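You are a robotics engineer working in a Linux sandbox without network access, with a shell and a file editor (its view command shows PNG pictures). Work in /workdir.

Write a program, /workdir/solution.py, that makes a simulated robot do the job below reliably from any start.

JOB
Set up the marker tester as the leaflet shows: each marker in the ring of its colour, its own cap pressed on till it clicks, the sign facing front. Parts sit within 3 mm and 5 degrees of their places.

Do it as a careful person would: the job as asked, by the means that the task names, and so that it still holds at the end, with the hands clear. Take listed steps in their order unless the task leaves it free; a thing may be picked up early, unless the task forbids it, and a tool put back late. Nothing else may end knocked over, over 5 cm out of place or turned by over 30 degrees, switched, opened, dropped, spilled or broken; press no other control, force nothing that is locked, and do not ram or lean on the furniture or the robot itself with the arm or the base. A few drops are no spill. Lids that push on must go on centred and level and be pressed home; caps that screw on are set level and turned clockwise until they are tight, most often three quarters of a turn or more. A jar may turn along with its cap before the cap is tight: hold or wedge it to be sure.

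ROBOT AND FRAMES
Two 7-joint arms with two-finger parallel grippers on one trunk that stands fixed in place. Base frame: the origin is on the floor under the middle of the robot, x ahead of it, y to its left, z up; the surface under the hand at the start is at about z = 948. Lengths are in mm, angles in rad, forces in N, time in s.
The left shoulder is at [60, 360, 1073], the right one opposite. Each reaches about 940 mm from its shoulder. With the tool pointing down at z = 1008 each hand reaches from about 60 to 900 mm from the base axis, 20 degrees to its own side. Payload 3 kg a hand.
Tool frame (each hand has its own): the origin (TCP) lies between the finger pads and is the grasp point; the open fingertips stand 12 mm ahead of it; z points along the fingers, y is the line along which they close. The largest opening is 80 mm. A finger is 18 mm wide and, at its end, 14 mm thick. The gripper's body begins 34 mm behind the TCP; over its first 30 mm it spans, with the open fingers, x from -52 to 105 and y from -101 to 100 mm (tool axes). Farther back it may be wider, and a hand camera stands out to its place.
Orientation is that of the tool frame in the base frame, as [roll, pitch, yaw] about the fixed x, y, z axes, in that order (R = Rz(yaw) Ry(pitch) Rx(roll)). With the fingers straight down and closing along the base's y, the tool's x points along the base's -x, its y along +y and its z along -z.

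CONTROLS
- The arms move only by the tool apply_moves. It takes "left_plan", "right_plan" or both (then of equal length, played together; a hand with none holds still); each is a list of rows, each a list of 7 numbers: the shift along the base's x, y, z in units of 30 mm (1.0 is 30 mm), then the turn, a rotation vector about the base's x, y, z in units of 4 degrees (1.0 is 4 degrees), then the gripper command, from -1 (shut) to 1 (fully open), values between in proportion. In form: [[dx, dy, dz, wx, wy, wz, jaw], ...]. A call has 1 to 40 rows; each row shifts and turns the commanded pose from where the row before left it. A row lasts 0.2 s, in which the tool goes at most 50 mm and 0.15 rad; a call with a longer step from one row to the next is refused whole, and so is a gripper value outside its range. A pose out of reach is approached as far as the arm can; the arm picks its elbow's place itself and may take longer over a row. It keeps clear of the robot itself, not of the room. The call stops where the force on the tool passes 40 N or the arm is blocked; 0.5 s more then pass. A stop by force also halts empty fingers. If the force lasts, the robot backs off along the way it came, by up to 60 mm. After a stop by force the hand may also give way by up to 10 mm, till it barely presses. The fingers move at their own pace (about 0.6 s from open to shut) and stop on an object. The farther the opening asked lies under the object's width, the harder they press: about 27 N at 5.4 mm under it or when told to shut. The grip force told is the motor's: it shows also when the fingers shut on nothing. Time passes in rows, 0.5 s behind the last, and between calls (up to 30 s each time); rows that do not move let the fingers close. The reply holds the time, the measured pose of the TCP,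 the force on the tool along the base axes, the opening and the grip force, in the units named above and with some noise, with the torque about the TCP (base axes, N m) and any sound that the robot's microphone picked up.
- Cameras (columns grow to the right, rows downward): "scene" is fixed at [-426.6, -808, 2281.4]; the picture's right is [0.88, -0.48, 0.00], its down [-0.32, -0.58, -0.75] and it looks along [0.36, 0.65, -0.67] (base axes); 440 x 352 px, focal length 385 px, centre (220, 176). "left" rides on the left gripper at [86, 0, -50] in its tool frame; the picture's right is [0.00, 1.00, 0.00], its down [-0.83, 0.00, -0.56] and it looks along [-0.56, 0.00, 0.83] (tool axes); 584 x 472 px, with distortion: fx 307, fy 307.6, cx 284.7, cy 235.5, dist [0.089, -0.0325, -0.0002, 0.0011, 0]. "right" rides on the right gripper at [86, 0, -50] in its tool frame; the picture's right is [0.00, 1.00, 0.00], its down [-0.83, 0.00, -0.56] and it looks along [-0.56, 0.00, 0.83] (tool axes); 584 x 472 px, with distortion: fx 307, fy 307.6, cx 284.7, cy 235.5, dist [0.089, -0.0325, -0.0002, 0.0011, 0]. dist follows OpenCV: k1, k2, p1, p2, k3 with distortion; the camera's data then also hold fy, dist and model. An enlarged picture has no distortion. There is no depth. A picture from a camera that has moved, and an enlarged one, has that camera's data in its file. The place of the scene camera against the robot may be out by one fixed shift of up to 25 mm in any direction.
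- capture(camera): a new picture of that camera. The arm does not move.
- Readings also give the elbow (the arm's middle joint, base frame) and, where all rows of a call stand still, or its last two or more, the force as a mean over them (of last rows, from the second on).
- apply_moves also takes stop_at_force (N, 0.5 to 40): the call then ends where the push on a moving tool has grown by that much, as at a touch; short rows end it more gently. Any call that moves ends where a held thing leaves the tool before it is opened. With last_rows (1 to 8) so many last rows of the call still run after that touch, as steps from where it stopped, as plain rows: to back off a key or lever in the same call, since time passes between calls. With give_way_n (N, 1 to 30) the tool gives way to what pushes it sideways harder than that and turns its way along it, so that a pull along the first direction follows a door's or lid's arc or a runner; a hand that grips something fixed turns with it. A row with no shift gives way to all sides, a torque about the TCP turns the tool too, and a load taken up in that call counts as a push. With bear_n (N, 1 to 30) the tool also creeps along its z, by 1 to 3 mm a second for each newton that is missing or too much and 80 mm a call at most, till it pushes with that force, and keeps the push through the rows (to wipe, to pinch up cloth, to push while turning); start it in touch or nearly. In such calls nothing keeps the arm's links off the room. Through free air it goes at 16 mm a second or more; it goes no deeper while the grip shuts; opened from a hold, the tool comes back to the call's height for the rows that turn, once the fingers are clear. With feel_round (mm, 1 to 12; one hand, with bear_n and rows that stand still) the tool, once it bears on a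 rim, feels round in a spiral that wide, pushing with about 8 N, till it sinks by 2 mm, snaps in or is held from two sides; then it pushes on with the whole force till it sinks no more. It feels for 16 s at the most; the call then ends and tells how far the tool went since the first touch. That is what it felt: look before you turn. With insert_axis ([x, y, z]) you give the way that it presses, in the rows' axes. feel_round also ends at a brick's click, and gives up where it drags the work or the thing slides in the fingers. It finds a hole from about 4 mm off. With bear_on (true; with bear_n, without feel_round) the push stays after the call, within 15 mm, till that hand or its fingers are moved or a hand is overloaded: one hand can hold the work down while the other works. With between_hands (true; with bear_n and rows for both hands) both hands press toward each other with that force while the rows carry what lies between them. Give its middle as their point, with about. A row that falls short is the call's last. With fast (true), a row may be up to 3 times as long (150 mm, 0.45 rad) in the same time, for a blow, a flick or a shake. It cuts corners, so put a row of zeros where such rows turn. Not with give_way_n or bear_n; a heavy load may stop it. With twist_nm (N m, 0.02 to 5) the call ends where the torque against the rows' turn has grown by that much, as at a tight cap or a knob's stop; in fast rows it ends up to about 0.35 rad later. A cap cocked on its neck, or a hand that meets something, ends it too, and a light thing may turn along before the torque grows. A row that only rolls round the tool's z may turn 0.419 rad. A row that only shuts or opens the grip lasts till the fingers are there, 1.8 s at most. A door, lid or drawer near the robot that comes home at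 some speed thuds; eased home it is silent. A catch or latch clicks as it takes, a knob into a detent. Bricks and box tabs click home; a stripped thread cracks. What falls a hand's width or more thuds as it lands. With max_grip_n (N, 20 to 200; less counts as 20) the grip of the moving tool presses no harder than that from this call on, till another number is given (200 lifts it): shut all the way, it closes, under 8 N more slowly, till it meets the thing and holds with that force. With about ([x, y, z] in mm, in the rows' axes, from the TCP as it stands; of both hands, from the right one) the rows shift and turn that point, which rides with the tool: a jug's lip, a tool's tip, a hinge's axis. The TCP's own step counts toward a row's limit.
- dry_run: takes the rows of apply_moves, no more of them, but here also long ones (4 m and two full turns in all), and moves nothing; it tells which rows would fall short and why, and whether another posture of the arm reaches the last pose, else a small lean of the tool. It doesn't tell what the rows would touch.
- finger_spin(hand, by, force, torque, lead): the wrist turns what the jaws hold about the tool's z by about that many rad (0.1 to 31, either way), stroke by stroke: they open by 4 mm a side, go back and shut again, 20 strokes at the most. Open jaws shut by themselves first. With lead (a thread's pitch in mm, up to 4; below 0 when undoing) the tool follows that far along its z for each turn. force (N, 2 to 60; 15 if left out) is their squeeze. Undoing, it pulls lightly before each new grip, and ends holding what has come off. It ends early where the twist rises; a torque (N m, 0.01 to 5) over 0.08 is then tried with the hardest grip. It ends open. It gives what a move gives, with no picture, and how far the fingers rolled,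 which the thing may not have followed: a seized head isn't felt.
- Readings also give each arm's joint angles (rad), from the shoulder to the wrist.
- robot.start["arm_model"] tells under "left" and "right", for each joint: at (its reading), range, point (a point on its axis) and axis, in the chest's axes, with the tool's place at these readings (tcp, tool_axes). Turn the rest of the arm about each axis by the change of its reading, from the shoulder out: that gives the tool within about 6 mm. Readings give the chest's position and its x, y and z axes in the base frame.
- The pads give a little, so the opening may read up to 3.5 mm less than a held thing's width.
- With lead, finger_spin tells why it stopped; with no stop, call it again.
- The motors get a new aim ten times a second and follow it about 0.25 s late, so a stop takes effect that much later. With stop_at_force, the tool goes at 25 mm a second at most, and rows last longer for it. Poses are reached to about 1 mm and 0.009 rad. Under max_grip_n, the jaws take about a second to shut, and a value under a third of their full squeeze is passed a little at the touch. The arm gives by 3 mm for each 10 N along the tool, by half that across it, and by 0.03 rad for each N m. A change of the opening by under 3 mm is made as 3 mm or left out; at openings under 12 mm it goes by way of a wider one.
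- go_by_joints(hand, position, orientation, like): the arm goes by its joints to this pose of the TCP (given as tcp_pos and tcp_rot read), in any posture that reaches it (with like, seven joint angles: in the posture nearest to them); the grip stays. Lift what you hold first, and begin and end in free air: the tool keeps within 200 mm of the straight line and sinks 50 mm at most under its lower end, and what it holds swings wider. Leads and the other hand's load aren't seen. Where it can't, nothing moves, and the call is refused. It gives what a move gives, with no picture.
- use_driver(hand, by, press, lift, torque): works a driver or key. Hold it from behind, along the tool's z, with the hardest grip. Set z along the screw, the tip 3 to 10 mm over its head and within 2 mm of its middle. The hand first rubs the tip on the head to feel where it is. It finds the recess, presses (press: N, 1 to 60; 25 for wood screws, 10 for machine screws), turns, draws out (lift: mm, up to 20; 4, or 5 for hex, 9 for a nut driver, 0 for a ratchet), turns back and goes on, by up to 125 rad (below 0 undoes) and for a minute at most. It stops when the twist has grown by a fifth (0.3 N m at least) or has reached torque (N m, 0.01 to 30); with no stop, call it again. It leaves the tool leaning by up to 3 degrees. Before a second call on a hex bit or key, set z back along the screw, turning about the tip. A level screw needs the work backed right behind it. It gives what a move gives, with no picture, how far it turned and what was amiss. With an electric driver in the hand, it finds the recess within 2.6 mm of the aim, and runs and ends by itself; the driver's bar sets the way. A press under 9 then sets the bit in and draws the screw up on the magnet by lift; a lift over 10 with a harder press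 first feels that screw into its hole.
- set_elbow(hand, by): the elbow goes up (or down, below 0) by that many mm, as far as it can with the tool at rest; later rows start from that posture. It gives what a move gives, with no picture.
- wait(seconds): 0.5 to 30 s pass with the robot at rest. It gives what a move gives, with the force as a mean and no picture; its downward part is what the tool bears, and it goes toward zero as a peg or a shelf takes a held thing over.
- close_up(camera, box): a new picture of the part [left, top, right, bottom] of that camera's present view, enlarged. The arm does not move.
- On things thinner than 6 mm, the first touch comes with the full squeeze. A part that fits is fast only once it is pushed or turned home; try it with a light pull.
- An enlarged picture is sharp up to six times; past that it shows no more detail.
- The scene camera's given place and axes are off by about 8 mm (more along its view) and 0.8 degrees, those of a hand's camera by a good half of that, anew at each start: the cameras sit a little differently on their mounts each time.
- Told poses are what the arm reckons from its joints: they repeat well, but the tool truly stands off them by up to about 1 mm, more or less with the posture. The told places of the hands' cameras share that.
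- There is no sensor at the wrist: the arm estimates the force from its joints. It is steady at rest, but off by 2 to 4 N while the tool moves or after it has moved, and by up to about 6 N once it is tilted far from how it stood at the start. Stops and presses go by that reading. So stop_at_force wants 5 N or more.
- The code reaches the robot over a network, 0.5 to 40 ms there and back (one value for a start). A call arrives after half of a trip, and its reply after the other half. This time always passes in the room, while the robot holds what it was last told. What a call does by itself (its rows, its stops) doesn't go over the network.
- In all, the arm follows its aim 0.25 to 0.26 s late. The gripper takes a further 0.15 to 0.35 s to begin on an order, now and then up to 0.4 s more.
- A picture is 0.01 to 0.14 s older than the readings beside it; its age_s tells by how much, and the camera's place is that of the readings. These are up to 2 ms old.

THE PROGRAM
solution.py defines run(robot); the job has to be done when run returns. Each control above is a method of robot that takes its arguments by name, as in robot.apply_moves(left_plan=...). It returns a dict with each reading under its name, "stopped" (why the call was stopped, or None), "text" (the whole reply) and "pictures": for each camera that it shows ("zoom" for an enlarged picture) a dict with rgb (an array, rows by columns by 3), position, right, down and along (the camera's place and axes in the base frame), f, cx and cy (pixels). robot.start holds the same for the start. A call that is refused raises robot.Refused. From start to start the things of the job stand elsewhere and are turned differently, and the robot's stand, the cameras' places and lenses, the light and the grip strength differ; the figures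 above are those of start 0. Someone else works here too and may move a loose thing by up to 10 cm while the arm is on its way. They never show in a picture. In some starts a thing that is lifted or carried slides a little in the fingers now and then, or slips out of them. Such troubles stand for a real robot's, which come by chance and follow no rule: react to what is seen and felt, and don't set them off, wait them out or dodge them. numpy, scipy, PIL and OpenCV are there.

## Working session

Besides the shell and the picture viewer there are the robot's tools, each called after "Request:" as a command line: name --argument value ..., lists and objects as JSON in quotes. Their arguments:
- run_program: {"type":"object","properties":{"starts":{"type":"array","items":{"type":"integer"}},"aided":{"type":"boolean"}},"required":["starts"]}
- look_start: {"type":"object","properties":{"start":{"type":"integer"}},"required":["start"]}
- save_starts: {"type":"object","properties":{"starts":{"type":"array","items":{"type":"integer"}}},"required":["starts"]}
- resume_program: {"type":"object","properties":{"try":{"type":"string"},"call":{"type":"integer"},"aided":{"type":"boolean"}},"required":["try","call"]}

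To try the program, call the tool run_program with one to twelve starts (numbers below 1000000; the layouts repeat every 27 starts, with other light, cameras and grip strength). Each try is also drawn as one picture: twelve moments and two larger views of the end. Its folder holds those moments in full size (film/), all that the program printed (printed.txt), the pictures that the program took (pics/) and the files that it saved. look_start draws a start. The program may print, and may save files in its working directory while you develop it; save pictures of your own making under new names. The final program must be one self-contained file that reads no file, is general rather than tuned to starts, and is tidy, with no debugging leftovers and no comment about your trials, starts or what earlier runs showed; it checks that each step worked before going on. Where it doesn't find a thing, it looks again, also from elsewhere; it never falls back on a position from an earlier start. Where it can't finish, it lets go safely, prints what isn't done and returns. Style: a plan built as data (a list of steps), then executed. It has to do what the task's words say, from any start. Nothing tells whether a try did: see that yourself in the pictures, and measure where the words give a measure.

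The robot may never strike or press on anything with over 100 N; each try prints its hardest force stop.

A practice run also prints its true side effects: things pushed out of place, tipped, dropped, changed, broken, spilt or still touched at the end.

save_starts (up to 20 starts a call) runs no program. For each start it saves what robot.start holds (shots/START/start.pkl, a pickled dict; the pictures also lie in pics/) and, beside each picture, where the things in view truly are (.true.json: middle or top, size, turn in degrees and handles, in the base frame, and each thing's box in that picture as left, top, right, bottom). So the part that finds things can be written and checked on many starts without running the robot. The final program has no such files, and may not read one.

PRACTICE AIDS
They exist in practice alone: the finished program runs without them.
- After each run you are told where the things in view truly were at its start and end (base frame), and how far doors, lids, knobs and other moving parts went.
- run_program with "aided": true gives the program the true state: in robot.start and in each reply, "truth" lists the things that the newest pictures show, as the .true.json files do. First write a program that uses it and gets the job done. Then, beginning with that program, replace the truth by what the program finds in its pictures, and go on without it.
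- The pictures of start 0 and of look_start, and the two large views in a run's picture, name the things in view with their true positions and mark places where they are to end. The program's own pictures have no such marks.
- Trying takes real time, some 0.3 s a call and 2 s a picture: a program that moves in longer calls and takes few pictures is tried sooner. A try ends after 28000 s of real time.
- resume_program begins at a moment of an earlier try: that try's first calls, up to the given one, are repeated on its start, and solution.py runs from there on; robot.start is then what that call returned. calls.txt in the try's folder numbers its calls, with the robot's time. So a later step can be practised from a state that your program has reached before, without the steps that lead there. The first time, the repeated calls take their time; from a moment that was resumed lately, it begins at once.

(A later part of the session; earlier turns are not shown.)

```bash
cd /workdir; ls dev; wc -l dev/p*.py; cat dev/build.sh; cat dev/p2.py
```

```text
bak020
bak022
build.sh
collect.py
colstat.py
confcheck.py
dbg.py
findcheck.py
geo.py
held.py
heldcheck.py
layouts.py
lg.sh
lib.py
m0.pkl
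mc.py
mont.py
off.py
p1.py
p2.py
p3.py
p4.py
plancheck.py
prof.py
rect.py
sub.py
swivel.py
vis0.py
  528 dev/p1.py
  272 dev/p2.py
  511 dev/p3.py
  306 dev/p4.py
   49 dev/plancheck.py
   21 dev/prof.py
 1687 total
cd /workdir; cat dev/p1.py dev/p2.py dev/p3.py dev/p4.py > solution.py
[ "$1" = final ] || cat dev/dbg.py >> solution.py
python3 -c "import ast;ast.parse(open('/workdir/solution.py').read())" && wc -l solution.py


# ---------------------------------------------------------------- arms

UPPER_ARM, FOREARM, FOREARM_KINK, WRIST_BACK, WRIST_ASIDE = 326.6, 392.8, 0.21, 207.0, 88.0
ELBOW_PLAY = 0.27    # how far, as a slope, a raised elbow may still be to either side of its highest place
PAD_MIDDLE = 3.0
NECK_GRIP = 106.0    # where the pads are on a marker that has slid off its barrel
HAND_BOXES = [(Pose((-39.5, 0, -65.5)), (13.5, 22, 20.5)),             # behind the palm
              (Pose((96, 0, -68), about("y", -34)), (15, 15, 15)),     # camera
              (Pose((56, 0, -85), about("y", -25)), (34, 6, 6))]       # its stalk
HAND_CORNERS = np.vstack([grid((-20, 20), (-101, 101), (-34,)), grid((-31, 31), (-101, 101), (-95, -150)),
                          lathe([(-100, 45), (-290, 45)], 12)]
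                         + [at(grid(*[(-h, h) for h in half])) for at, half in HAND_BOXES])
HAND_SURFACE = np.vstack([block((-31, 31), (-101, 101), (-150, -34), 24), block((-10, 10), (-60, 60), (-34, 12), 24),
                          lathe([(h, 45) for h in range(-290, -150, 25)], 10), HAND_CORNERS])
FAR = 30.0    # a clearance beyond which nothing is gained
TOUCH = 8.0    # N
STRETCH = 12    # rows of a route after which the elbow is looked after


def box_distance(*beyond):
    """The distance from a box, given how far a point lies beyond each pair of its faces."""
    return np.sqrt(sum(np.maximum(b, 0) ** 2 for b in beyond)) + np.minimum(np.maximum.reduce(beyond), 0)


def hand_distance(points, opening):
    """The distance of points of the tool's frame from the fingers, the palm, the camera and the wrist."""
    x, y, z = abs(points[:, 0]), abs(points[:, 1]), points[:, 2]
    out = y - opening / 2
    parts = [box_distance(x - np.where(z < -7, 10.5, 9), np.maximum(-out, out - 14.5 - np.clip(12 - z, 0, 34) / 3),
                          abs(z + 11) - 23),
             box_distance(x - np.clip(20 - (z + 34) / 5.5, 20, 31), y - 101, abs(z + 92) - 58),
             box_distance(np.hypot(x, y) - 45, abs(z + 195) - 95)]
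    parts += [box_distance(*(abs(at.inverse()(points)) - half).T) for at, half in HAND_BOXES]
    return np.minimum.reduce(parts)


def fingertip_height(R):
    """How high the lowest corner of the slightly open fingers is above the TCP."""
    return 12 * R[..., 2, 2] - abs(R[..., 2, :2]) @ (9, 29)


def segment_distance(points, a, b):
    """The least distance of the points from each of the segments a-b."""
    line = b - a
    along, squared = points @ line.T - dot(a, line), dot(points, points)[:, None] - 2 * points @ a.T + dot(a, a)
    share = np.clip(along / dot(line, line), 0, 1)
    return np.sqrt(abs(squared - 2 * share * along + share ** 2 * dot(line, line)).min(0, initial=1e6))


class Hand:
    """One arm with its gripper and camera."""

    def __init__(self, robot, side):
        self.robot, self.side = robot, side
        self.outward = 1 if side == "left" else -1
        self.reply = start = robot.start
        self.shoulder = np.add(start["chest position"], np.array(start["arm_model"][side]["point"][0]) @ start["chest axes"])
        self.home_joints = self.reading("joint angles")
        self.opening = 80.0
        self.held = None          # the part in the fingers
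        self.hold = None          # its pose in the tool's frame
        self.gap = None           # the opening with which it was taken
        self.mount, self.gain = np.zeros(6), 1.0
        self.lens = View(start["pictures"][side])
        self.eye = self.pose.inverse() @ self.lens.told

    def reading(self, name):
        return self.reply[f"{self.side}_{name}"]

    @property
    def pose(self):
        return Pose(self.reading("tcp_pos"), Rotation.from_euler("xyz", self.reading("tcp_rot")).as_matrix())

    @property
    def wound_up(self):
        """Whether the two joints that turn the upper arm have drifted far against each other."""
        return abs(np.subtract(self.reading("joint angles"), self.home_joints)[[0, 2]]).max() > 1.4

    def azimuth_to(self, point):
        return heading(point - self.shoulder)

    # -- the arm as a model

    def posture(self, tools, aside=0.0):
        """For tool poses, with the elbow up: the elbow, the wrist, the way from it to the tool's axis, the wrist's bend."""
        hub = wrist = tools.p - WRIST_BACK * tools.axis
        for _ in range(4):
            line = unit(wrist - self.shoulder)
            upward = unit(UP - line * line[..., 2:] + aside * np.cross(UP, line))
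            span = np.clip(np.linalg.norm(wrist - self.shoulder, axis=-1, keepdims=True), 150, UPPER_ARM + FOREARM - 1)
            dip = np.arccos((FOREARM ** 2 + span ** 2 - UPPER_ARM ** 2) / (2 * FOREARM * span))
            forearm = line * np.cos(dip + FOREARM_KINK) - upward * np.sin(dip + FOREARM_KINK)
            ahead = unit(forearm - tools.axis * dot(forearm, tools.axis)[..., None])
            wrist = hub - WRIST_ASIDE * ahead
        elbow = wrist - FOREARM * (line * np.cos(dip) - upward * np.sin(dip))
        return elbow, wrist, ahead, np.degrees(np.arccos(np.clip(dot(forearm, tools.axis), -1, 1)))

    def roll(self, tools):
        """How far tool poses are turned about the fingers from the arm's own direction, counted outward."""
        yaw = heading(-(turn(swing(tools.axis, -UP)) @ tools.R)[..., 0])
        return wrap(self.outward * (yaw - self.azimuth_to(tools.p)) + 45) - 45

    def ease(self, tools):
        """How well tool poses are within the arm's range: mm of reach to spare, less near the joints' ends."""
        _, wrist, _, bend = self.posture(tools)
        spare = UPPER_ARM + FOREARM + 4 - np.linalg.norm(wrist - self.shoulder, axis=-1)
        roll = self.roll(tools)
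        return np.minimum.reduce([spare, 115 - roll, roll + 210, 168 - bend])

    def surface(self):
        """Points on the hand and the forearm as they stand."""
        elbow, wrist, _, _ = self.posture(self.pose)
        forearm = Pose(wrist, turn(swing(UP, unit(elbow - wrist))))
        return np.vstack([self.pose(HAND_SURFACE), forearm(lathe([(h, 65) for h in range(-60, 400, 30)], 12))])

    def clearance(self, tools, cloud, floor, opening, load=None):
        """The least distance of the hand, the forearm and a load (shape, hold) from the points and the floor."""
        opening = np.broadcast_to(opening, len(tools.p))
        least = np.full(len(tools.p), FAR)
        tall = cloud[cloud[:, 2] > floor + 50]
        for first in range(0, len(least), 100):
            rows = slice(first, first + 100)
            some = tools[rows]
            local = np.float32(cloud) @ np.float32(some.R) - np.float32(some.p[:, None] @ some.R)
            near = (local[..., 2] < 12 + FAR) & (abs(local[..., 1]) < 101 + FAR) & (abs(local[..., 0] - 30) < 90 + FAR)
            pose_index = np.nonzero(near)[0]
            np.minimum.at(least[rows], pose_index, hand_distance(local[near], opening[rows][pose_index]))
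            if load:
                middle, half, radius = load[0].core
                beyond = abs(load[1].inverse()(local) - middle) - half
                least[rows] = np.minimum(least[rows], box_distance(*np.moveaxis(beyond, -1, 0)).min(1) - radius)
        for aside in (-ELBOW_PLAY, ELBOW_PLAY):
            elbow, wrist, ahead, _ = self.posture(tools, aside)
            inward = self.outward * np.cross(tools.axis, ahead)
            for end, radius in ((wrist + 78 * inward, 54), (wrist + 80 * ahead, 48), (elbow, 58)):
                low = np.minimum(wrist[:, 2], end[:, 2])
                rows = np.nonzero(low - radius - least < tall[:, 2].max(initial=0))[0]
                least[rows] = np.minimum(least[rows], segment_distance(tall, wrist[rows], end[rows]) - radius)
                least = np.minimum(least, low - floor - radius)
        lowest = np.minimum(fingertip_height(tools.R) + 5, (tools.R[:, 2] @ HAND_CORNERS.T).min(1))
        return np.minimum(least, tools.p[:, 2] + lowest - floor)

    def between(self, a, b, step, angle_step):
        """Poses from a to b; the hand rolls the way that its last joint allows."""
        tilts = [swing(-UP, pose.axis) for pose in (a, b)]
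        yaws = [self.azimuth_to(pose.p) + self.outward * self.roll(pose) for pose in (a, b)]
        angle = np.linalg.norm(tilts[1] - tilts[0]) + abs(yaws[1] - yaws[0])
        count = int(max(1, np.ceil(np.linalg.norm(b.p - a.p) / step), np.ceil(angle / angle_step)))
        return [Pose(a.p + s * (b.p - a.p), turn(tilts[0] + s * (tilts[1] - tilts[0]))
                     @ about("z", yaws[0] + s * (yaws[1] - yaws[0])) @ DOWN) for s in np.arange(1, count + 1) / count]

    def along(self, start, stops, step, angle_step):
        return [pose for a, b in zip([start, *stops], stops) for pose in self.between(a, b, step, angle_step)]

    # -- moving

    def rows(self, poses):
        jaw = float(np.clip(self.opening / 40 - 1, -1, 1))
        return [[*map(float, (b.p - a.p) / 30), *map(float, turn_vector(b.R @ a.R.T) / 4), jaw]
                for a, b in zip([self.pose, *poses], poses)]

    def can_follow(self, stops):
        rows = self.rows(self.along(self.pose, stops, 200, 40))[:40]
        return "fall short" not in self.robot.dry_run(**{f"{self.side}_plan": rows})["text"]

    def play(self, poses, **options):
        """Runs through at most 40 poses, a row for each. Tells whether the way was cut short."""
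        self.reply = self.robot.apply_moves(**{f"{self.side}_plan": self.rows(poses)}, **options)
        if part := self.held:
            if part.shape is MARKER and self.reading("opening") < self.gap - 2.3:
                self.gap = self.reading("opening")
                self.hold = self.hold @ Pose((self.hold.inverse()((0, 0, PAD_MIDDLE))[2] - NECK_GRIP) * UP)
            part.pose = self.pose @ self.hold
            part.clicked |= any(word in str(self.reply.get("heard")) for word in ("snap", "click"))
            if self.reading("opening") < 0.5 * part.shape.width:
                self.held, part.known = None, False
                part.pose = Pose(np.append(part.middle[:2], TABLE_HEIGHT), about("y", 90))
                raise Trouble(f"the {part} slipped out of the fingers")
        return bool(self.reply["stopped"])

    def raise_elbow(self):
        """The elbow drifts aside as the arm moves, and the wrist with it. Routes are planned for its highest place."""
        if self.posture(self.pose)[0][2] - self.reading("elbow")[2] > 7:
            self.reply = self.robot.set_elbow(hand=self.side, by=200)

    def unwind(self):
        self.reply = self.robot.go_by_joints(hand=self.side, position=self.reading("tcp_pos"),
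                                             orientation=self.reading("tcp_rot"), like=self.home_joints)

    def miss(self, goal):
        """How far the fingers, and what they might hold, are from where a goal would have them."""
        pose = self.pose
        return np.linalg.norm(pose.p - goal.p) + np.linalg.norm(turn_vector(pose.R @ goal.R.T))

    def follow(self, stops, slow=None, within=3.0):
        """Goes through free air by way of these poses, slowly where asked, and comes to rest at the last."""
        poses = []
        for i, (a, b) in enumerate(zip([self.pose, *stops], stops)):
            poses += self.between(a, b, *((14, 4) if slow is None or slow[i] else (36, 7))) + [b]
        for _ in range(len(poses) // (STRETCH - 2) + 3):
            if self.play(poses[:STRETCH]):
                raise Trouble(f"the {self.side} hand was stopped on its way: {self.reply['stopped']}")
            self.raise_elbow()
            if len(poses) <= STRETCH and self.miss(stops[-1]) < within:
                return
            if np.linalg.norm(self.reading("contact_force")) > 2 * TOUCH:
                raise Trouble(f"the {self.side} hand has run into something")
            poses = poses[STRETCH:] or stops[-1:]
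            poses = self.between(self.pose, poses[0], 14, 4) + poses
        if self.miss(stops[-1]) > 5:
            raise Trouble(f"the {self.side} hand did not get where it was sent")

    def rise(self, by):
        self.follow([self.pose.raised(by)], within=8)

    def feel(self, goal):
        """Creeps toward the goal. Tells whether it touched something."""
        return self.play(self.between(self.pose, goal, 4.5, 3)[:40], stop_at_force=TOUCH)

    def press_down(self, force):
        self.play([self.pose] * 8, bear_n=force, insert_axis=[0, 0, -1])

    def open(self, width):
        self.held = None
        if width != self.opening:
            self.opening = width
            self.play([self.pose])

    def grip(self, part, pick, hold, width):
        """Shuts the fingers on a part that should be about this wide; they centre it between them."""
        error, before = self.pose.inverse() @ pick, self.opening
        self.open(0.0)
        self.gap = self.reading("opening")
        if not max(width - 4, width / 2) < self.gap < width + 3:
            self.open(before)
            part.known = False
            raise Trouble(f"the fingers shut to {self.gap} mm on the {part}")
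        self.held, self.hold = part, Pose(error.p * (1, 0, 1), about("y", turn_vector(error.R)[1])) @ hold

    # -- looking

    def picture(self, points=None):
        """A wide picture, or one enlarged on these points. The view also holds the tool's pose at that moment."""
        box = None
        if points is not None:
            pixels = self.lens.project(points, (self.pose @ self.eye).nudged(self.mount))
            size = np.array(self.lens.rgb.shape[1::-1]) - 1
            half = size / 2 * np.clip(np.max(np.ptp(pixels, axis=0) / size) * 1.1, 1 / 6, 1)
            middle = np.clip((pixels.min(0) + pixels.max(0)) / 2, half, size - half)
            if half[0] < 0.42 * size[0]:
                box = [int(round(v)) for v in (*(middle - half), *(middle + half))]
        if box:
            picture = self.robot.close_up(camera=self.side, box=box)["pictures"]["zoom"]
        else:
            picture = self.robot.capture(camera=self.side)["pictures"][self.side]
        view = View(picture, self.mount, self.gain)
        view.tool, view.opening = view.told @ self.eye.inverse(), self.reading("opening")
        return view


def past_fingers(view, points):
    """Which points the view's own fingers don't hide or crowd."""
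    ends, eye = view.tool.inverse()(points), view.tool.inverse()(view.camera.p)
    hidden = np.zeros(len(points), bool)
    for x in (11, 0, -11):
        share = np.clip((eye[0] - x) / np.maximum(eye[0] - ends[:, 0], 1e-3), 0, 1.1)
        _, y, z = (eye + share[:, None] * (ends - eye)).T
        out = abs(y) - view.opening / 2
        hidden |= (share < 1.1) & (z < 14.5) & (out > -2.5) & (out < 30)
    return ~hidden
```

```bash
cd /workdir; cat dev/p3.py
```

```text
# ---------------------------------------------------------------- grips

APPROACH = 45.0    # parts are taken and set down along an upright stroke of this length
STAGING = grid((-130,), (-70, -20, 30, 80), (0,))    # free places on the board for changing the grip


@dataclass
class Grip:
    tools: Pose       # tool poses that all give this hold
    openings: np.ndarray
    hold: Pose
    width: float
    cost: float


def standing_grips(part, final):
    shape = part.shape
    upside_down = end_for_end(Pose(), shape) if part.pose.axis[2] < 0 else Pose()
    spins = Pose(np.zeros((36, 3)), about("z", np.arange(0, 360, 10)))
    for depth, tilt in grid((10, 14, 18), range(25, 61, 5) if final else range(-20, 51, 10)):
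        R = pointing(0, tilt)
        tool = Pose((shape.length - depth) * UP - PAD_MIDDLE * R[:, 2], R)
        yield Grip(part.pose @ upside_down @ spins @ tool, np.full(36, shape.width + 12), (upside_down @ tool).inverse(),
                   shape.width, ((tilt - 40) / 20) ** 2 * final + abs(depth - 13) / 5)


def lying_grips(part, final, tight):
    """Grips with the fingertips just off the ground: across the rod, perhaps askew or leaning, or end to end."""
    shape, flat = part.shape, Pose(R=about("y", -90))
    if final:
        ways = grid(shape.length - np.array((10, 14, 18)), (0,), range(-55, -24, 5), (0,), (3,))
    else:
        spread, tilts = shape.length / 2 + np.arange(-18, 19, 4.5), range(-55, 56, 10) if tight else range(-50, 51, 10)
        ways = np.vstack([grid(spread, (0, 180), tilts, (0,), (2.5, 4)), grid(spread, (0, 180), tilts, (-6, 6), (2.5,))]
                         + [grid(spread, (0, 180), tilts, (-11, 11), (0.5,))] * tight)
        if shape is CAP:
            ways = np.vstack([ways, grid((shape.length / 2,), (-90, 90), tilts, (0,), (3, 5))])
    for along, azimuth, tilt, lean, gap in ways:
        across = azimuth % 180 == 0
        skews = np.array([0] if final else [0, -10, 10, -20, 20, -30, 30, -40, 40, -50, 50][:11 if across else 5 + 2 * tight])
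        width = shape.width if across else shape.length
        openings = (4.5 if tight else 8) + width / np.cos(np.radians(skews)) + 18 * abs(np.tan(np.radians(skews)))
        R = about("x", lean) @ pointing(azimuth + skews, tilt)
        height = gap - shape.width / 2 - fingertip_height(R[0])
        tools = flat @ Pose(np.tile(about("x", lean) @ (along, 0, height), (len(skews), 1)), R)
        cost = ((tilt + 42) / 20) ** 2 if final else abs(along - shape.length / 2) / 8 + abs(tilt) / 20
        yield Grip(part.pose @ tools, openings, tools[0].inverse(), width, cost + abs(lean) / 2 + max(gap - 3, 0))


def sign_grips(part):
    """Grips on the upper part of either side."""
    for side, height, tilt in grid((-1, 1), (163, 140, 120), range(40, 81, 5)):
        tool = Pose((0, side * (SIGN_HALF_WIDTH - 12), height), pointing(-90 * side, tilt))
        yield Grip(batch([part.pose @ tool]), np.array([24.0]), tool.inverse(), SIGN.width,
                   ((tilt - 55) / 20) ** 2 + (163 - height) / 30)


def grips(part, final, tight):
    """The ways to take a part; the final ones let the hand's camera watch it go into its place."""
    ways = (sign_grips(part) if part.shape is SIGN else standing_grips(part, final) if part.upright
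            else lying_grips(part, final, tight))
    return [grip for grip in ways if hand_distance(grip.hold(part.shape.surface), 80).min() > 4]


def placing(tool, hold, point, axis, spins=0.0):
    """Tool poses that bring a held part's foot to a point and its axis to a direction, then spun about the vertical."""
    R = about("z", spins) @ turn(swing(tool.R @ hold.axis, axis)) @ tool.R
    return Pose(point - R @ hold.p, R)


def settled(pose):
    """A rod's pose spun about its axis so that, if it lies, its x points down."""
    if abs(pose.axis[2]) > 0.7:
        return pose
    return Pose(pose.p, about("z", heading(pose.axis)) @ about("y", np.degrees(np.arccos(pose.axis[2]))))


@dataclass
class Transfer:
    part: Part
    final: bool    # to the part's own place, not to a free spot
    hand: Hand
    grip: Grip
    choice: int
    place: Pose
    cost: float


# ---------------------------------------------------------------- the bench: what is known, and getting about on it

STANDING_SPREAD, LYING_SPREAD = np.array([[1, 1, 0.3, 0.5, 0.5, 0.01], [0.2, 1.5, 1.5, 3, 0.35, 0.01]])
EXITS = [(0, 0, 50), (0, 0, 110), (0, 0, 180), (-110, 0, 30), (-170, 0, 110), (-240, 0, 190)]
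LOOKING_HEIGHT = 195.0
RECOGNISED = 0.55    # the quality of a fit from which a thing counts as found
RACK_AREA = grid((-125, 80), (150, 260), (0, 110))
PEG_AREA = grid((-135, 95), (-260, -110), (0, 45))
SEARCH_AREAS = [grid((x - 130, x + 130), (y - 170, y + 170), (0,)) for x in (-30, -200) for y in (0, -230, 230)]
RING_AREA = grid((-55, 35), (-74, 74), (45,))
RING_VIEWS = [(0, 12, 250, 270), (0, 12, 250, -270), (-45, 46, 195, 0),    # aside, slant, height, further breadth taken in
              (-25, 46, 95, 0), (0, 12, 95, 0), (30, 36, 95, 0), (45, 56, 195, 0)]


class Bench:
    def __init__(self, robot):
        self.left, self.right = self.hands = Hand(robot, "left"), Hand(robot, "right")
        self.other = dict(zip(self.hands, self.hands[::-1]))
        self.chance = np.random.default_rng(0)
        self.kit, self.stand_known, self.surveyed = None, True, False
        self.parts = {(shape, ring): Part(shape, ring=ring) for shape in (MARKER, CAP) for ring in range(len(RINGS))}
        self.parts[SIGN, None] = Part(SIGN)

    @property
    def holder(self):
        """Where the sign stands in its holder."""
        return self.kit @ Pose(np.mean(HOLDER, axis=1) * (1, 1, 0), about("z", -90))

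    def goal(self, part):
        """Where a part belongs."""
        if part.shape is SIGN:
            return self.kit @ Pose(SLOT_FLOOR)
        return self.kit @ Pose(RINGS[part.ring] + UP * (BARREL_LENGTH * (part.shape is CAP) - HOLE_DEPTH))

    def in_place(self, part):
        """Whether a part's pose is that of its place. The sign, which could lean in its slot, has to stand quite upright."""
        goal = self.goal(part)
        offset = np.linalg.norm(part.middle - goal((0, 0, part.shape.length / 2)))
        if part.shape is SIGN:
            return offset < 2.8 and np.linalg.norm(turn_vector(goal.R.T @ part.pose.R)) < 1.9
        return offset < 4 and part.pose.axis[2] > np.cos(np.radians(5))

    def seen_parts(self, without=None):
        return np.vstack([np.zeros((0, 3))] + [part.pose(part.shape.surface) for part in self.parts.values()
                                               if part.pose and part is not without])

    def cloud(self, without=None):
        """Points on everything that the hands must not touch; until the survey is over, the stores count as full."""
        return np.vstack([self.kit(FIXTURES), self.seen_parts(without)] + [self.kit(STORES)] * (not self.surveyed))

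    def ground(self, point):
        return self.kit.p[2] + support_height(self.kit.inverse()([point]))[0]

    def in_sight(self, part):
        """A test for which points on a part are hidden neither by other things nor by the camera's own fingers."""
        cloud = np.vstack([self.kit(FIXTURES), self.seen_parts(part)])

        def test(view, points):
            ends = points + 12 * unit(view.camera.p - points)
            gaps = segment_distance(cloud[cloud[:, 2] > points[:, 2].min()], ends, np.broadcast_to(view.camera.p, ends.shape))
            local = self.kit.inverse()(points)
            return (gaps > 4.5) & (local[:, 2] > support_height(local) - 2.5) & past_fingers(view, points)

        return test

    def nearer_hand(self, point):
        return self.left if self.kit.inverse()(point)[1] > -100 else self.right

    # -- routes

    def routes(self, hand, start, goal, vias):
        """Short and roomy routes by way of some of these poses, the best first: the stops, and where to go slowly."""
        cloud = np.vstack([self.cloud(hand.held), self.other[hand].surface()])
        floor = min(self.kit.p[2], self.ground(goal.p), self.ground(start.p))
        load = hand.held and (hand.held.shape, hand.hold)

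        def room(tools):
            room = hand.clearance(tools, cloud, floor, hand.reading("opening"), load)
            if load:
                carried = tools @ hand.hold
                room = np.minimum(room, (carried.R[:, 2] @ load[0].outline.T).min(1) + carried.p[:, 2] - floor)
            return np.where(hand.ease(tools) < min(2, hand.ease(start) - 3), -np.inf, room)

        stops = batch([start, goal, *vias])
        rooms = room(stops)
        least = min(6, *rooms[:2]) - 0.7
        stops = stops[rooms >= least]
        places = np.column_stack([stops.p, 100 * stops.axis, hand.roll(stops)])
        costs, tight = np.linalg.norm(places - places[:, None], axis=2) + 15, {}
        while np.isfinite(least) and len(tight) < 900:
            before, path = dijkstra(costs, indices=0, return_predecessors=True)[1], [1]
            while path[0] > 0:
                path.insert(0, before[path[0]])
            if path[0]:
                return
            legs = list(zip(path, path[1:]))
            fresh = [leg for leg in legs if leg not in tight]
            for a, b in fresh:
                rooms = room(batch(hand.between(stops[a], stops[b], 14, 6)))
                costs[a, b] += np.inf if rooms.min() < least else 6 * np.maximum(16 - rooms, 0).sum()
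                tight[a, b] = rooms.min() < 20
            if not fresh or len(tight) > 40 and all(costs[leg] < np.inf for leg in legs):
                yield [stops[i] for i in path[1:]], [tight[leg] for leg in legs]
                costs[max(legs, key=costs.__getitem__)] = np.inf

    def go(self, hand, goal, alone=True):
        """Takes a hand to a pose. Unless both are needed, the other one makes way first."""
        if alone:
            self.park(self.other[hand])
        ends = hand.pose, goal

        def via(end, offset, outward):
            return Pose(end.p + offset, turn(outward * swing(end.axis, pointing(hand.azimuth_to(end.p), 35)[:, 2])) @ end.R)

        plain = [via(end, offset, 0) for end in ends for offset in EXITS]
        varied = [via(end, self.chance.uniform((-120, -70, 0), (20, 70, 200)) * self.chance.uniform(), self.chance.uniform() ** 2)
                  for end in 70 * ends]
        for vias in (plain, plain + varied):
            for stops, slow in itertools.islice(self.routes(hand, *ends, vias), 4):
                if hand.can_follow(stops):
                    return hand.follow(stops, slow)
        raise NoRoute(f"the {hand.side} hand found no route")

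    def park(self, hand):
        rest = Pose(hand.shoulder + (370, 50 * hand.outward, 200), DOWN)
        if hand.miss(rest) > 15:
            self.go(hand, rest, alone=False) if self.kit else hand.follow([rest], [False])
        if hand.wound_up:
            hand.unwind()

    # -- looking

    def look(self, hand, points, *wishes, part=None, alone=True, height=LOOKING_HEIGHT):
        """A picture of some points from above a height, along a ray as near as may be to a wish (azimuth, slant)."""
        target = points.mean(0)
        azimuth, slant, lag, back = grid(range(-180, 180, 10), (12, 24, 36, 46, 56, 64), (12, 25, 45), (1.7, 2.2)).T
        R, rays = pointing(azimuth, slant - lag), pointing(azimuth, slant)[..., 2]
        drop = (R[:, 2] @ (np.vstack([HAND_CORNERS, (0, 0, 18)]) - hand.eye.p).T).min(1)
        distance = np.maximum((self.kit.p[2] + height - drop - target[2]) / -rays[:, 2],
                              back * np.linalg.norm(points - target, axis=1).max())
        eyes = target - distance[:, None] * rays
        tools = Pose(eyes - R @ hand.eye.p, R)
        wished = pointing(*np.array(wishes, float).T)[..., 2]
        ease = hand.ease(tools)
        cost = np.degrees(np.arccos(np.clip(rays @ wished.T, -1, 1))).min(1) + abs(lag - 25) / 4 + 200 / np.maximum(ease, 1)
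        framed = (points - eyes[:, None]) @ R @ hand.eye.R
        cost += 4 * back + 40 * np.maximum(abs(framed[..., :2] / framed[..., 2:]) - (0.85, 0.68), 0).max((1, 2))
        best = [i for i in np.argsort(cost)[:240] if ease[i] > 10]
        cloud = self.cloud(part)
        if part and best:
            sight = segment_distance(cloud[cloud[:, 2] > target[2]], target - 22 * rays[best], eyes[best])
            cost[best] += 5 * np.maximum(12 - sight, 0)
        partner = [] if alone else [self.other[hand].surface() + lift * UP for lift in (-APPROACH, 0, APPROACH)]
        room = hand.clearance(tools[best], np.vstack([self.cloud(), *partner]), self.kit.p[2], 80)
        for i in sorted(np.array(best)[room > 20], key=lambda i: cost[i])[:12]:
            try:
                self.go(hand, tools[i], alone)
            except NoRoute:
                continue
            hand.open(80.0)
            return hand.picture(points)
        raise Trouble(f"the {hand.side} hand found no place to look from")

    def find_stand(self):
        """Finds the stand roughly, and balances each camera's colours on the board."""
        for hand in self.hands:
            self.park(hand)
        for hand, (x, y, azimuth) in itertools.product(self.hands, [(540, 180, -20), (500, 20, -10), (520, 380, -15)]):
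            hand.follow([Pose((x, y * hand.outward, TABLE_HEIGHT + 330), pointing(azimuth * hand.outward, 5))], [False])
            view = hand.picture()
            hand.gain = hand.gain * 112 / np.percentile(view.rgb[..., 1], 70)
            self.kit = search_stand(View(view.picture, gain=hand.gain))
            if self.kit:
                return
            if y > 300:
                self.park(hand)
        raise Trouble("the stand was not found")

    def balance_colours(self, hand):
        view = self.look(hand, self.kit(SEARCH_AREAS[0]), (hand.azimuth_to(self.kit.p), 36))
        pixels = view.project(self.kit(grid(range(-160, 131, 5), range(-295, 296, 5), (0,))))
        board = view.read(view.rgb, pixels[view.shows(pixels)])
        lit = board[np.argsort(board[:, 1])][int(0.7 * len(board)):int(0.9 * len(board))]
        hand.gain = hand.gain * BOARD_RGB / np.median(lit, axis=0)

    def calibrate(self):
        """Fits the stand's pose and both cameras' mounts to the rings as seen from several sides, far and near."""
        sights = []
        for hand in self.hands:
            self.balance_colours(hand)
            for aside, slant, height, breadth in RING_VIEWS:
                frame = self.kit(np.vstack([RING_AREA, RING_AREA + (0, breadth, 0)]))
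                view = self.look(hand, frame, (hand.azimuth_to(self.kit.p) + aside, slant), height=height)
                rough = search_stand(view)
                if not rough:
                    continue
                colours = read_ring_colours(view, rough)
                found = fit([view], ring_bodies(colours), rough, np.array([8, 8, 8, 2, 2, 3]), usable=past_fingers)
                if found.quality > 0.6:
                    sights.append((hand, view, view.project(found.pose(RINGS)), colours))
            if sum(sight[0] is hand for sight in sights) < 4:
                raise Trouble(f"the {hand.side} camera did not see the rings well enough")

        def kit_from(values):
            return self.kit @ Pose(values[12:15], about("z", values[15]))

        def residuals(values):
            mounts = dict(zip(self.hands, values[:12].reshape(2, 6)))
            rings = kit_from(values)(RINGS)
            gaps = [(view.project(rings, view.told.nudged(mounts[hand])) - pixels) / view.scale(rings)[:, None]
                    for hand, view, pixels, _ in sights]
            return np.append(np.ravel(gaps) / 0.5, values / (*2 * (5, 5, 10, 0.7, 0.7, 0.7), 30, 30, 10, 10))

        values = least_squares(residuals, np.zeros(16), loss="soft_l1").x
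        self.left.mount, self.right.mount = values[:12].reshape(2, 6)
        self.kit = kit_from(values)
        readings = [colours for *_, colours in sights]
        for (shape, ring), part in self.parts.items():
            part.colour = None if shape is SIGN else max(readings, key=readings.count)[ring]

    def track_stand(self, views, guess):
        """Corrects the kit's pose, and with it all that is on the board, by the rings. Tells whether they were seen."""
        rings = ring_bodies([self.parts[MARKER, ring].colour for ring in range(len(RINGS))])
        found = fit(views, rings, guess, np.array([2, 2, 0.4, 0.01, 0.01, 0.7]), usable=self.in_sight(None))
        if found.quality > 0.3:
            shift, self.kit = found.pose @ self.kit.inverse(), found.pose
            for part in self.parts.values():
                if part.pose and all(part is not hand.held for hand in self.hands):
                    part.pose = shift @ part.pose
        return found.quality > 0.3

    def recheck_stand(self):
        """Looks whether the board has been shifted."""
        views = [self.look(self.left, self.kit(SEARCH_AREAS[0]), (azimuth, 12)) for azimuth in (-40, 0)]
        guesses = filter(None, itertools.chain([self.kit], map(search_stand, views)))
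        self.stand_known = any(self.track_stand(views, guess) for guess in guesses)
        if not self.stand_known:
            raise Trouble("the stand was not found again")

    def best_fit(self, part, views, guesses, slack=1.0):
        """Fits a marker or cap near the best of some guesses, with more or less slack."""
        fits = [fit(views, part.bodies, settled(guess), slack * (STANDING_SPREAD if abs(guess.axis[2]) > 0.7 else LYING_SPREAD),
                    usable=self.in_sight(part)) for guess in guesses]
        return max(fits, key=lambda found: found.quality)

    def accept(self, part, found, least):
        """Takes a fit for a marker's or cap's pose if its quality is more than the least. Tells whether it was."""
        part.known = found.quality > least
        if part.known:
            part.pose = settled(found.pose)
            rest = self.ground(part.middle) + part.shape.width / 2
            if abs(part.pose.axis[2]) < 0.07 and abs(part.middle[2] - rest) < 2:
                part.pose = settled(Pose(np.append(part.pose.p[:2], rest), turn(swing(UP, part.pose.axis * (1, 1, 0)))))
        return part.known

    def confirm(self, part, views):
        """Tells whether a marker or cap is still where it was, and corrects its pose."""
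        guesses = [part.pose @ Pose((0, 0, slide)) for slide in ((0,) if part.upright else (0, -8, 8))]
        return self.accept(part, self.best_fit(part, views, guesses), 0.45)

    def recognise(self, part, views, may_lean):
        """Looks for a marker or cap in these pictures. Tells whether it is there."""
        others = [self.kit(ring_band(RING_OUTSIDE + 2, RINGS[part.ring]))]
        others += [other.pose(other.shape.surface) for other in self.parts.values()
                   if other.known and other.colour == part.colour]
        guesses = search_rod(views, part, self.kit, others, False) + [self.goal(part)]
        found = self.best_fit(part, views, guesses, 2.5)
        if found.quality < (0.8 if may_lean else RECOGNISED):
            guesses += search_rod(views, part, self.kit, others, True) if may_lean else []
            freer = self.best_fit(part, views, guesses, 10)
            leans = 0.14 < abs(freer.pose.axis[2]) < 0.99
            if found.quality < RECOGNISED or leans and freer.quality > found.quality + 0.08:
                found = freer
        if self.accept(part, found, RECOGNISED):
            on_peg = np.linalg.norm(self.kit(PEGS) - part.pose.p, axis=1).min() < 5
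            part.ends_known = part.shape is MARKER or (part.upright and on_peg) or self.in_place(part)
        return part.known

    def find(self, part):
        """Searches for a marker or cap: where it was last, where its kind is kept, then all round."""
        areas = [self.kit(area) for area in (RACK_AREA if part.shape is MARKER else PEG_AREA, *SEARCH_AREAS)]
        if part.pose:
            last = np.append(part.middle[:2], self.kit.p[2])
            areas = [last + grid((-110, 110), (-110, 110), (0, 60))] + sorted(areas, key=lambda a: np.linalg.norm(a.mean(0) - last))
        for area in areas:
            hand, views = self.nearer_hand(area.mean(0)), []
            for azimuth, slant in ((-50, 36), (5, 30), (-20, 12)):
                views.append(self.look(hand, area, (azimuth, slant)))
                if any(self.recognise(part, [other, views[-1]], may_lean=True) for other in views[:-1]):
                    return
        raise Trouble(f"the {part} was not found")

    def tell_ends(self, cap):
        """Looks at a loose cap's ends until it is clear which is the mouth."""
        hand, views, evidence = self.nearer_hand(cap.middle), [], 0
        way = heading(cap.pose.axis)
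        wishes = [[(way, 56), (way + 180, 56)], [(way + 25, 46), (way + 205, 46)], [(way - 25, 56), (way + 155, 56)]]
        for wish in [[(0, 12)], [(-40, 24)]] if cap.upright else wishes:
            views.append(self.look(hand, cap.middle + grid(*3 * [(-30, 30)]), *wish, part=cap))
            if not self.confirm(cap, views):
                raise Trouble(f"the {cap} is no longer where it was")
            evidence = mouth_evidence(views, cap, self.in_sight(cap))
            if abs(evidence) >= 1:
                break
        if evidence < 0:
            cap.pose = settled(end_for_end(cap.pose, CAP))
        cap.ends_known = abs(evidence) >= 1

    def sight_sign(self, sign, hand, guess, starts, alone=True):
        """Fits the sign near a guess in pictures from two sides. Gives its pose, or None, and the pictures.

        Near the slot the pictures also take in the rings, so that sign and stand are measured together.
        """
        at_stand = np.linalg.norm(guess.p - self.kit(SLOT_FLOOR)) < 2 * APPROACH
        frame = np.vstack([guess(SIGN.outline)] + [self.kit(RING_AREA)] * int(at_stand))
        azimuths = (-75 * hand.outward, -25 * hand.outward) if at_stand else (-65, -25)
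        views = [self.look(hand, frame, (azimuth, 56), alone=alone) for azimuth in azimuths]
        if at_stand:
            self.track_stand(views, self.kit)
        spread, usable = np.array([2, 5, 4, 3, 2, 1]), self.in_sight(sign)
        best = fit(views, sign.bodies, guess, spread, (3, 1.5, 0.8), usable)
        for start in starts:
            if best.quality > 0.75:
                break
            best = max(best, fit(views, sign.bodies, guess, spread, (4, 2, 0.8), usable, np.array(start, float)),
                       key=lambda found: found.quality)
        return best.pose if best.quality > 0.5 else None, views

    def find_sign(self, sign):
        """Finds the sign standing in its holder or in the slot, and which of its faces is printed."""
        starts = [(2.5 * lean, y, 0, 0, 1.6 * lean, 0) for y, lean in grid((0, -6, 6), (0, -1.5, 1.5))]
        for seat, hand in ((self.holder, self.right), (self.goal(sign), self.left)):
            pose, views = self.sight_sign(sign, hand, seat, starts)
            if pose:
                sign.pose = pose if shows_print(views, pose) else pose @ Pose(R=about("z", 180))
                sign.known = sign.ends_known = True
                return
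        raise Trouble("the sign was not found")

    # -- choosing grips

    def rate(self, hand, tools, openings, cloud, floor, load=None):
        """What it costs to come down to these tool poses: much where room or reach is scarce."""
        ease = np.minimum(hand.ease(tools), hand.ease(tools.raised(APPROACH)))
        room = np.where(ease > 3, FAR, 0)
        away = np.linalg.norm(cloud - tools.p.mean(0), axis=1)
        near, around = cloud[away < 50], cloud[away < 380]
        for points, lift in ((near, 0), (around[::7], 0), (around, 0), (around, APPROACH), (around, APPROACH / 2)):
            left = np.nonzero(room > 0.8)[0]
            if len(points) and len(left):
                room[left] = np.minimum(room[left], hand.clearance(
                    tools[left].raised(lift), points, floor, np.broadcast_to(openings, len(room))[left], load))
        sideways = np.cross(unit(tools.p - hand.shoulder), tools.axis)[:, 2]
        return np.where(room > 0.8, 30 / np.maximum(room, 0.8) + 40 / np.maximum(ease, 3) + 6 * sideways ** 2, np.inf)

    def free_spots(self, part, tool, hold, standing):
        """Tool poses that stand or lay a held rod on the board, and how poorly each serves the next grip."""
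        axis, spins = tool.R @ hold.axis, np.arange(0, 360, 10)
        level = UP if standing else unit((axis if abs(axis[2]) < 0.7 else np.sign(axis[2]) * tool.axis) * (1, 1, 0))
        turned = placing(tool, hold, np.zeros(3), level, spins)
        ways, spots = (turned @ hold).axis, self.kit(STAGING)
        rest = 0 if standing else part.shape.width / 2
        drop = max(2 - rest - turned.p[0, 2] - min(fingertip_height(turned.R[0]), *HAND_CORNERS @ turned.R[0, 2]), 0)
        feet = (spots + (rest + drop) * UP)[:, None] - (0 if standing else ways * part.shape.length / 2)
        loose = [other.middle for other in self.parts.values() if other.pose and not other.done]
        gaps = np.linalg.norm((loose - spots[:, None])[..., :2], axis=2).min(1, keepdims=True)
        askew = abs(wrap(heading(-ways) - self.left.azimuth_to(spots)[:, None] - 10)) * (not standing)
        return (Pose((turned.p + feet).reshape(-1, 3), np.tile(turned.R, (len(spots), 1, 1))),
                np.ravel(np.maximum(125 - gaps, 0) / 6 + askew / 12 + 2 * max(drop - 6, 0)))

    def rate_places(self, hand, part, tool, hold, width, final):
        """The best tool pose for setting a held part down, in its own place or on the board, and what it costs."""
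        goal, load = self.goal(part), None if final else (part.shape, hold)
        if part.shape is SIGN:
            choices = [(batch([goal @ hold.inverse()]), 0)]
        elif final:
            choices = [(placing(tool, hold, goal.p, UP, np.arange(0, 360, 10)), 0)]
        else:
            can_stand = part.shape is CAP and (tool.R @ hold.axis)[2] > 0.7
            choices = [self.free_spots(part, tool, hold, standing) for standing in [True] * int(can_stand) + [False]]
        for places, cost in choices:
            cost = cost + self.rate(hand, places, width + 12, self.cloud(part), self.kit.p[2], load)
            if cost.min() < np.inf:
                break
        return places[cost.argmin()], cost.min()

    def wedging(self, part, options):
        """For each tool pose of these grips, how deep a lying rod would be swung into its neighbours by the fingers."""
        if part.upright:
            return 0
        held = batch([part.pose] + [(grip.tools @ grip.hold)[i] for grip in options for i in range(len(grip.openings))])
        cloud, radius = self.cloud(part), part.shape.width / 2
        gaps = segment_distance(cloud[np.linalg.norm(cloud - part.middle, axis=1) < 120],
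                                held.p + radius / 2 * held.axis, held.p + (part.shape.length - radius / 2) * held.axis)
        return np.maximum(min(gaps[0], radius) - gaps[1:], 0)

    def plan_transfer(self, part, final, tight=False):
        """The best way for either hand to take a part to its place or, if not final, to a free spot."""
        options, best = grips(part, final, tight), None
        if not options:
            return None
        tools = Pose(np.vstack([grip.tools.p for grip in options]), np.vstack([grip.tools.R for grip in options]))
        openings = np.concatenate([grip.openings for grip in options])
        floor = min(self.kit.p[2], self.ground(part.middle))
        wedging, doubt, picks = self.wedging(part, options), max(part.troubles - 1, 0), []
        for hand in self.hands:
            costs = self.rate(hand, tools, openings, self.cloud(part), floor) + 2 * wedging
            journey = np.linalg.norm(hand.pose.p - part.middle) / 300 + self.chance.uniform(0, 4) * doubt
            for grip, cost in zip(options, np.split(costs, np.cumsum([len(grip.openings) for grip in options]))):
                crosses_over = part.shape is SIGN and grip.hold.inverse().p[1] * hand.outward < 0
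                if not crosses_over:
                    cost = cost + (grip.openings - grip.openings.min()) / 3
                    variety = self.chance.uniform(0, 3) * doubt
                    picks.append((cost.min() + grip.cost + journey + variety, hand, grip, cost.argmin()))
        for cost, hand, grip, choice in sorted(picks, key=lambda pick: pick[0]):
            if cost + 1.5 >= (best.cost if best else np.inf):
                break
            place, more = self.rate_places(hand, part, grip.tools[choice], grip.hold, grip.width, final)
            if cost + more < (best.cost if best else np.inf):
                best = Transfer(part, final, hand, grip, choice, place, cost + more)
        return best
```

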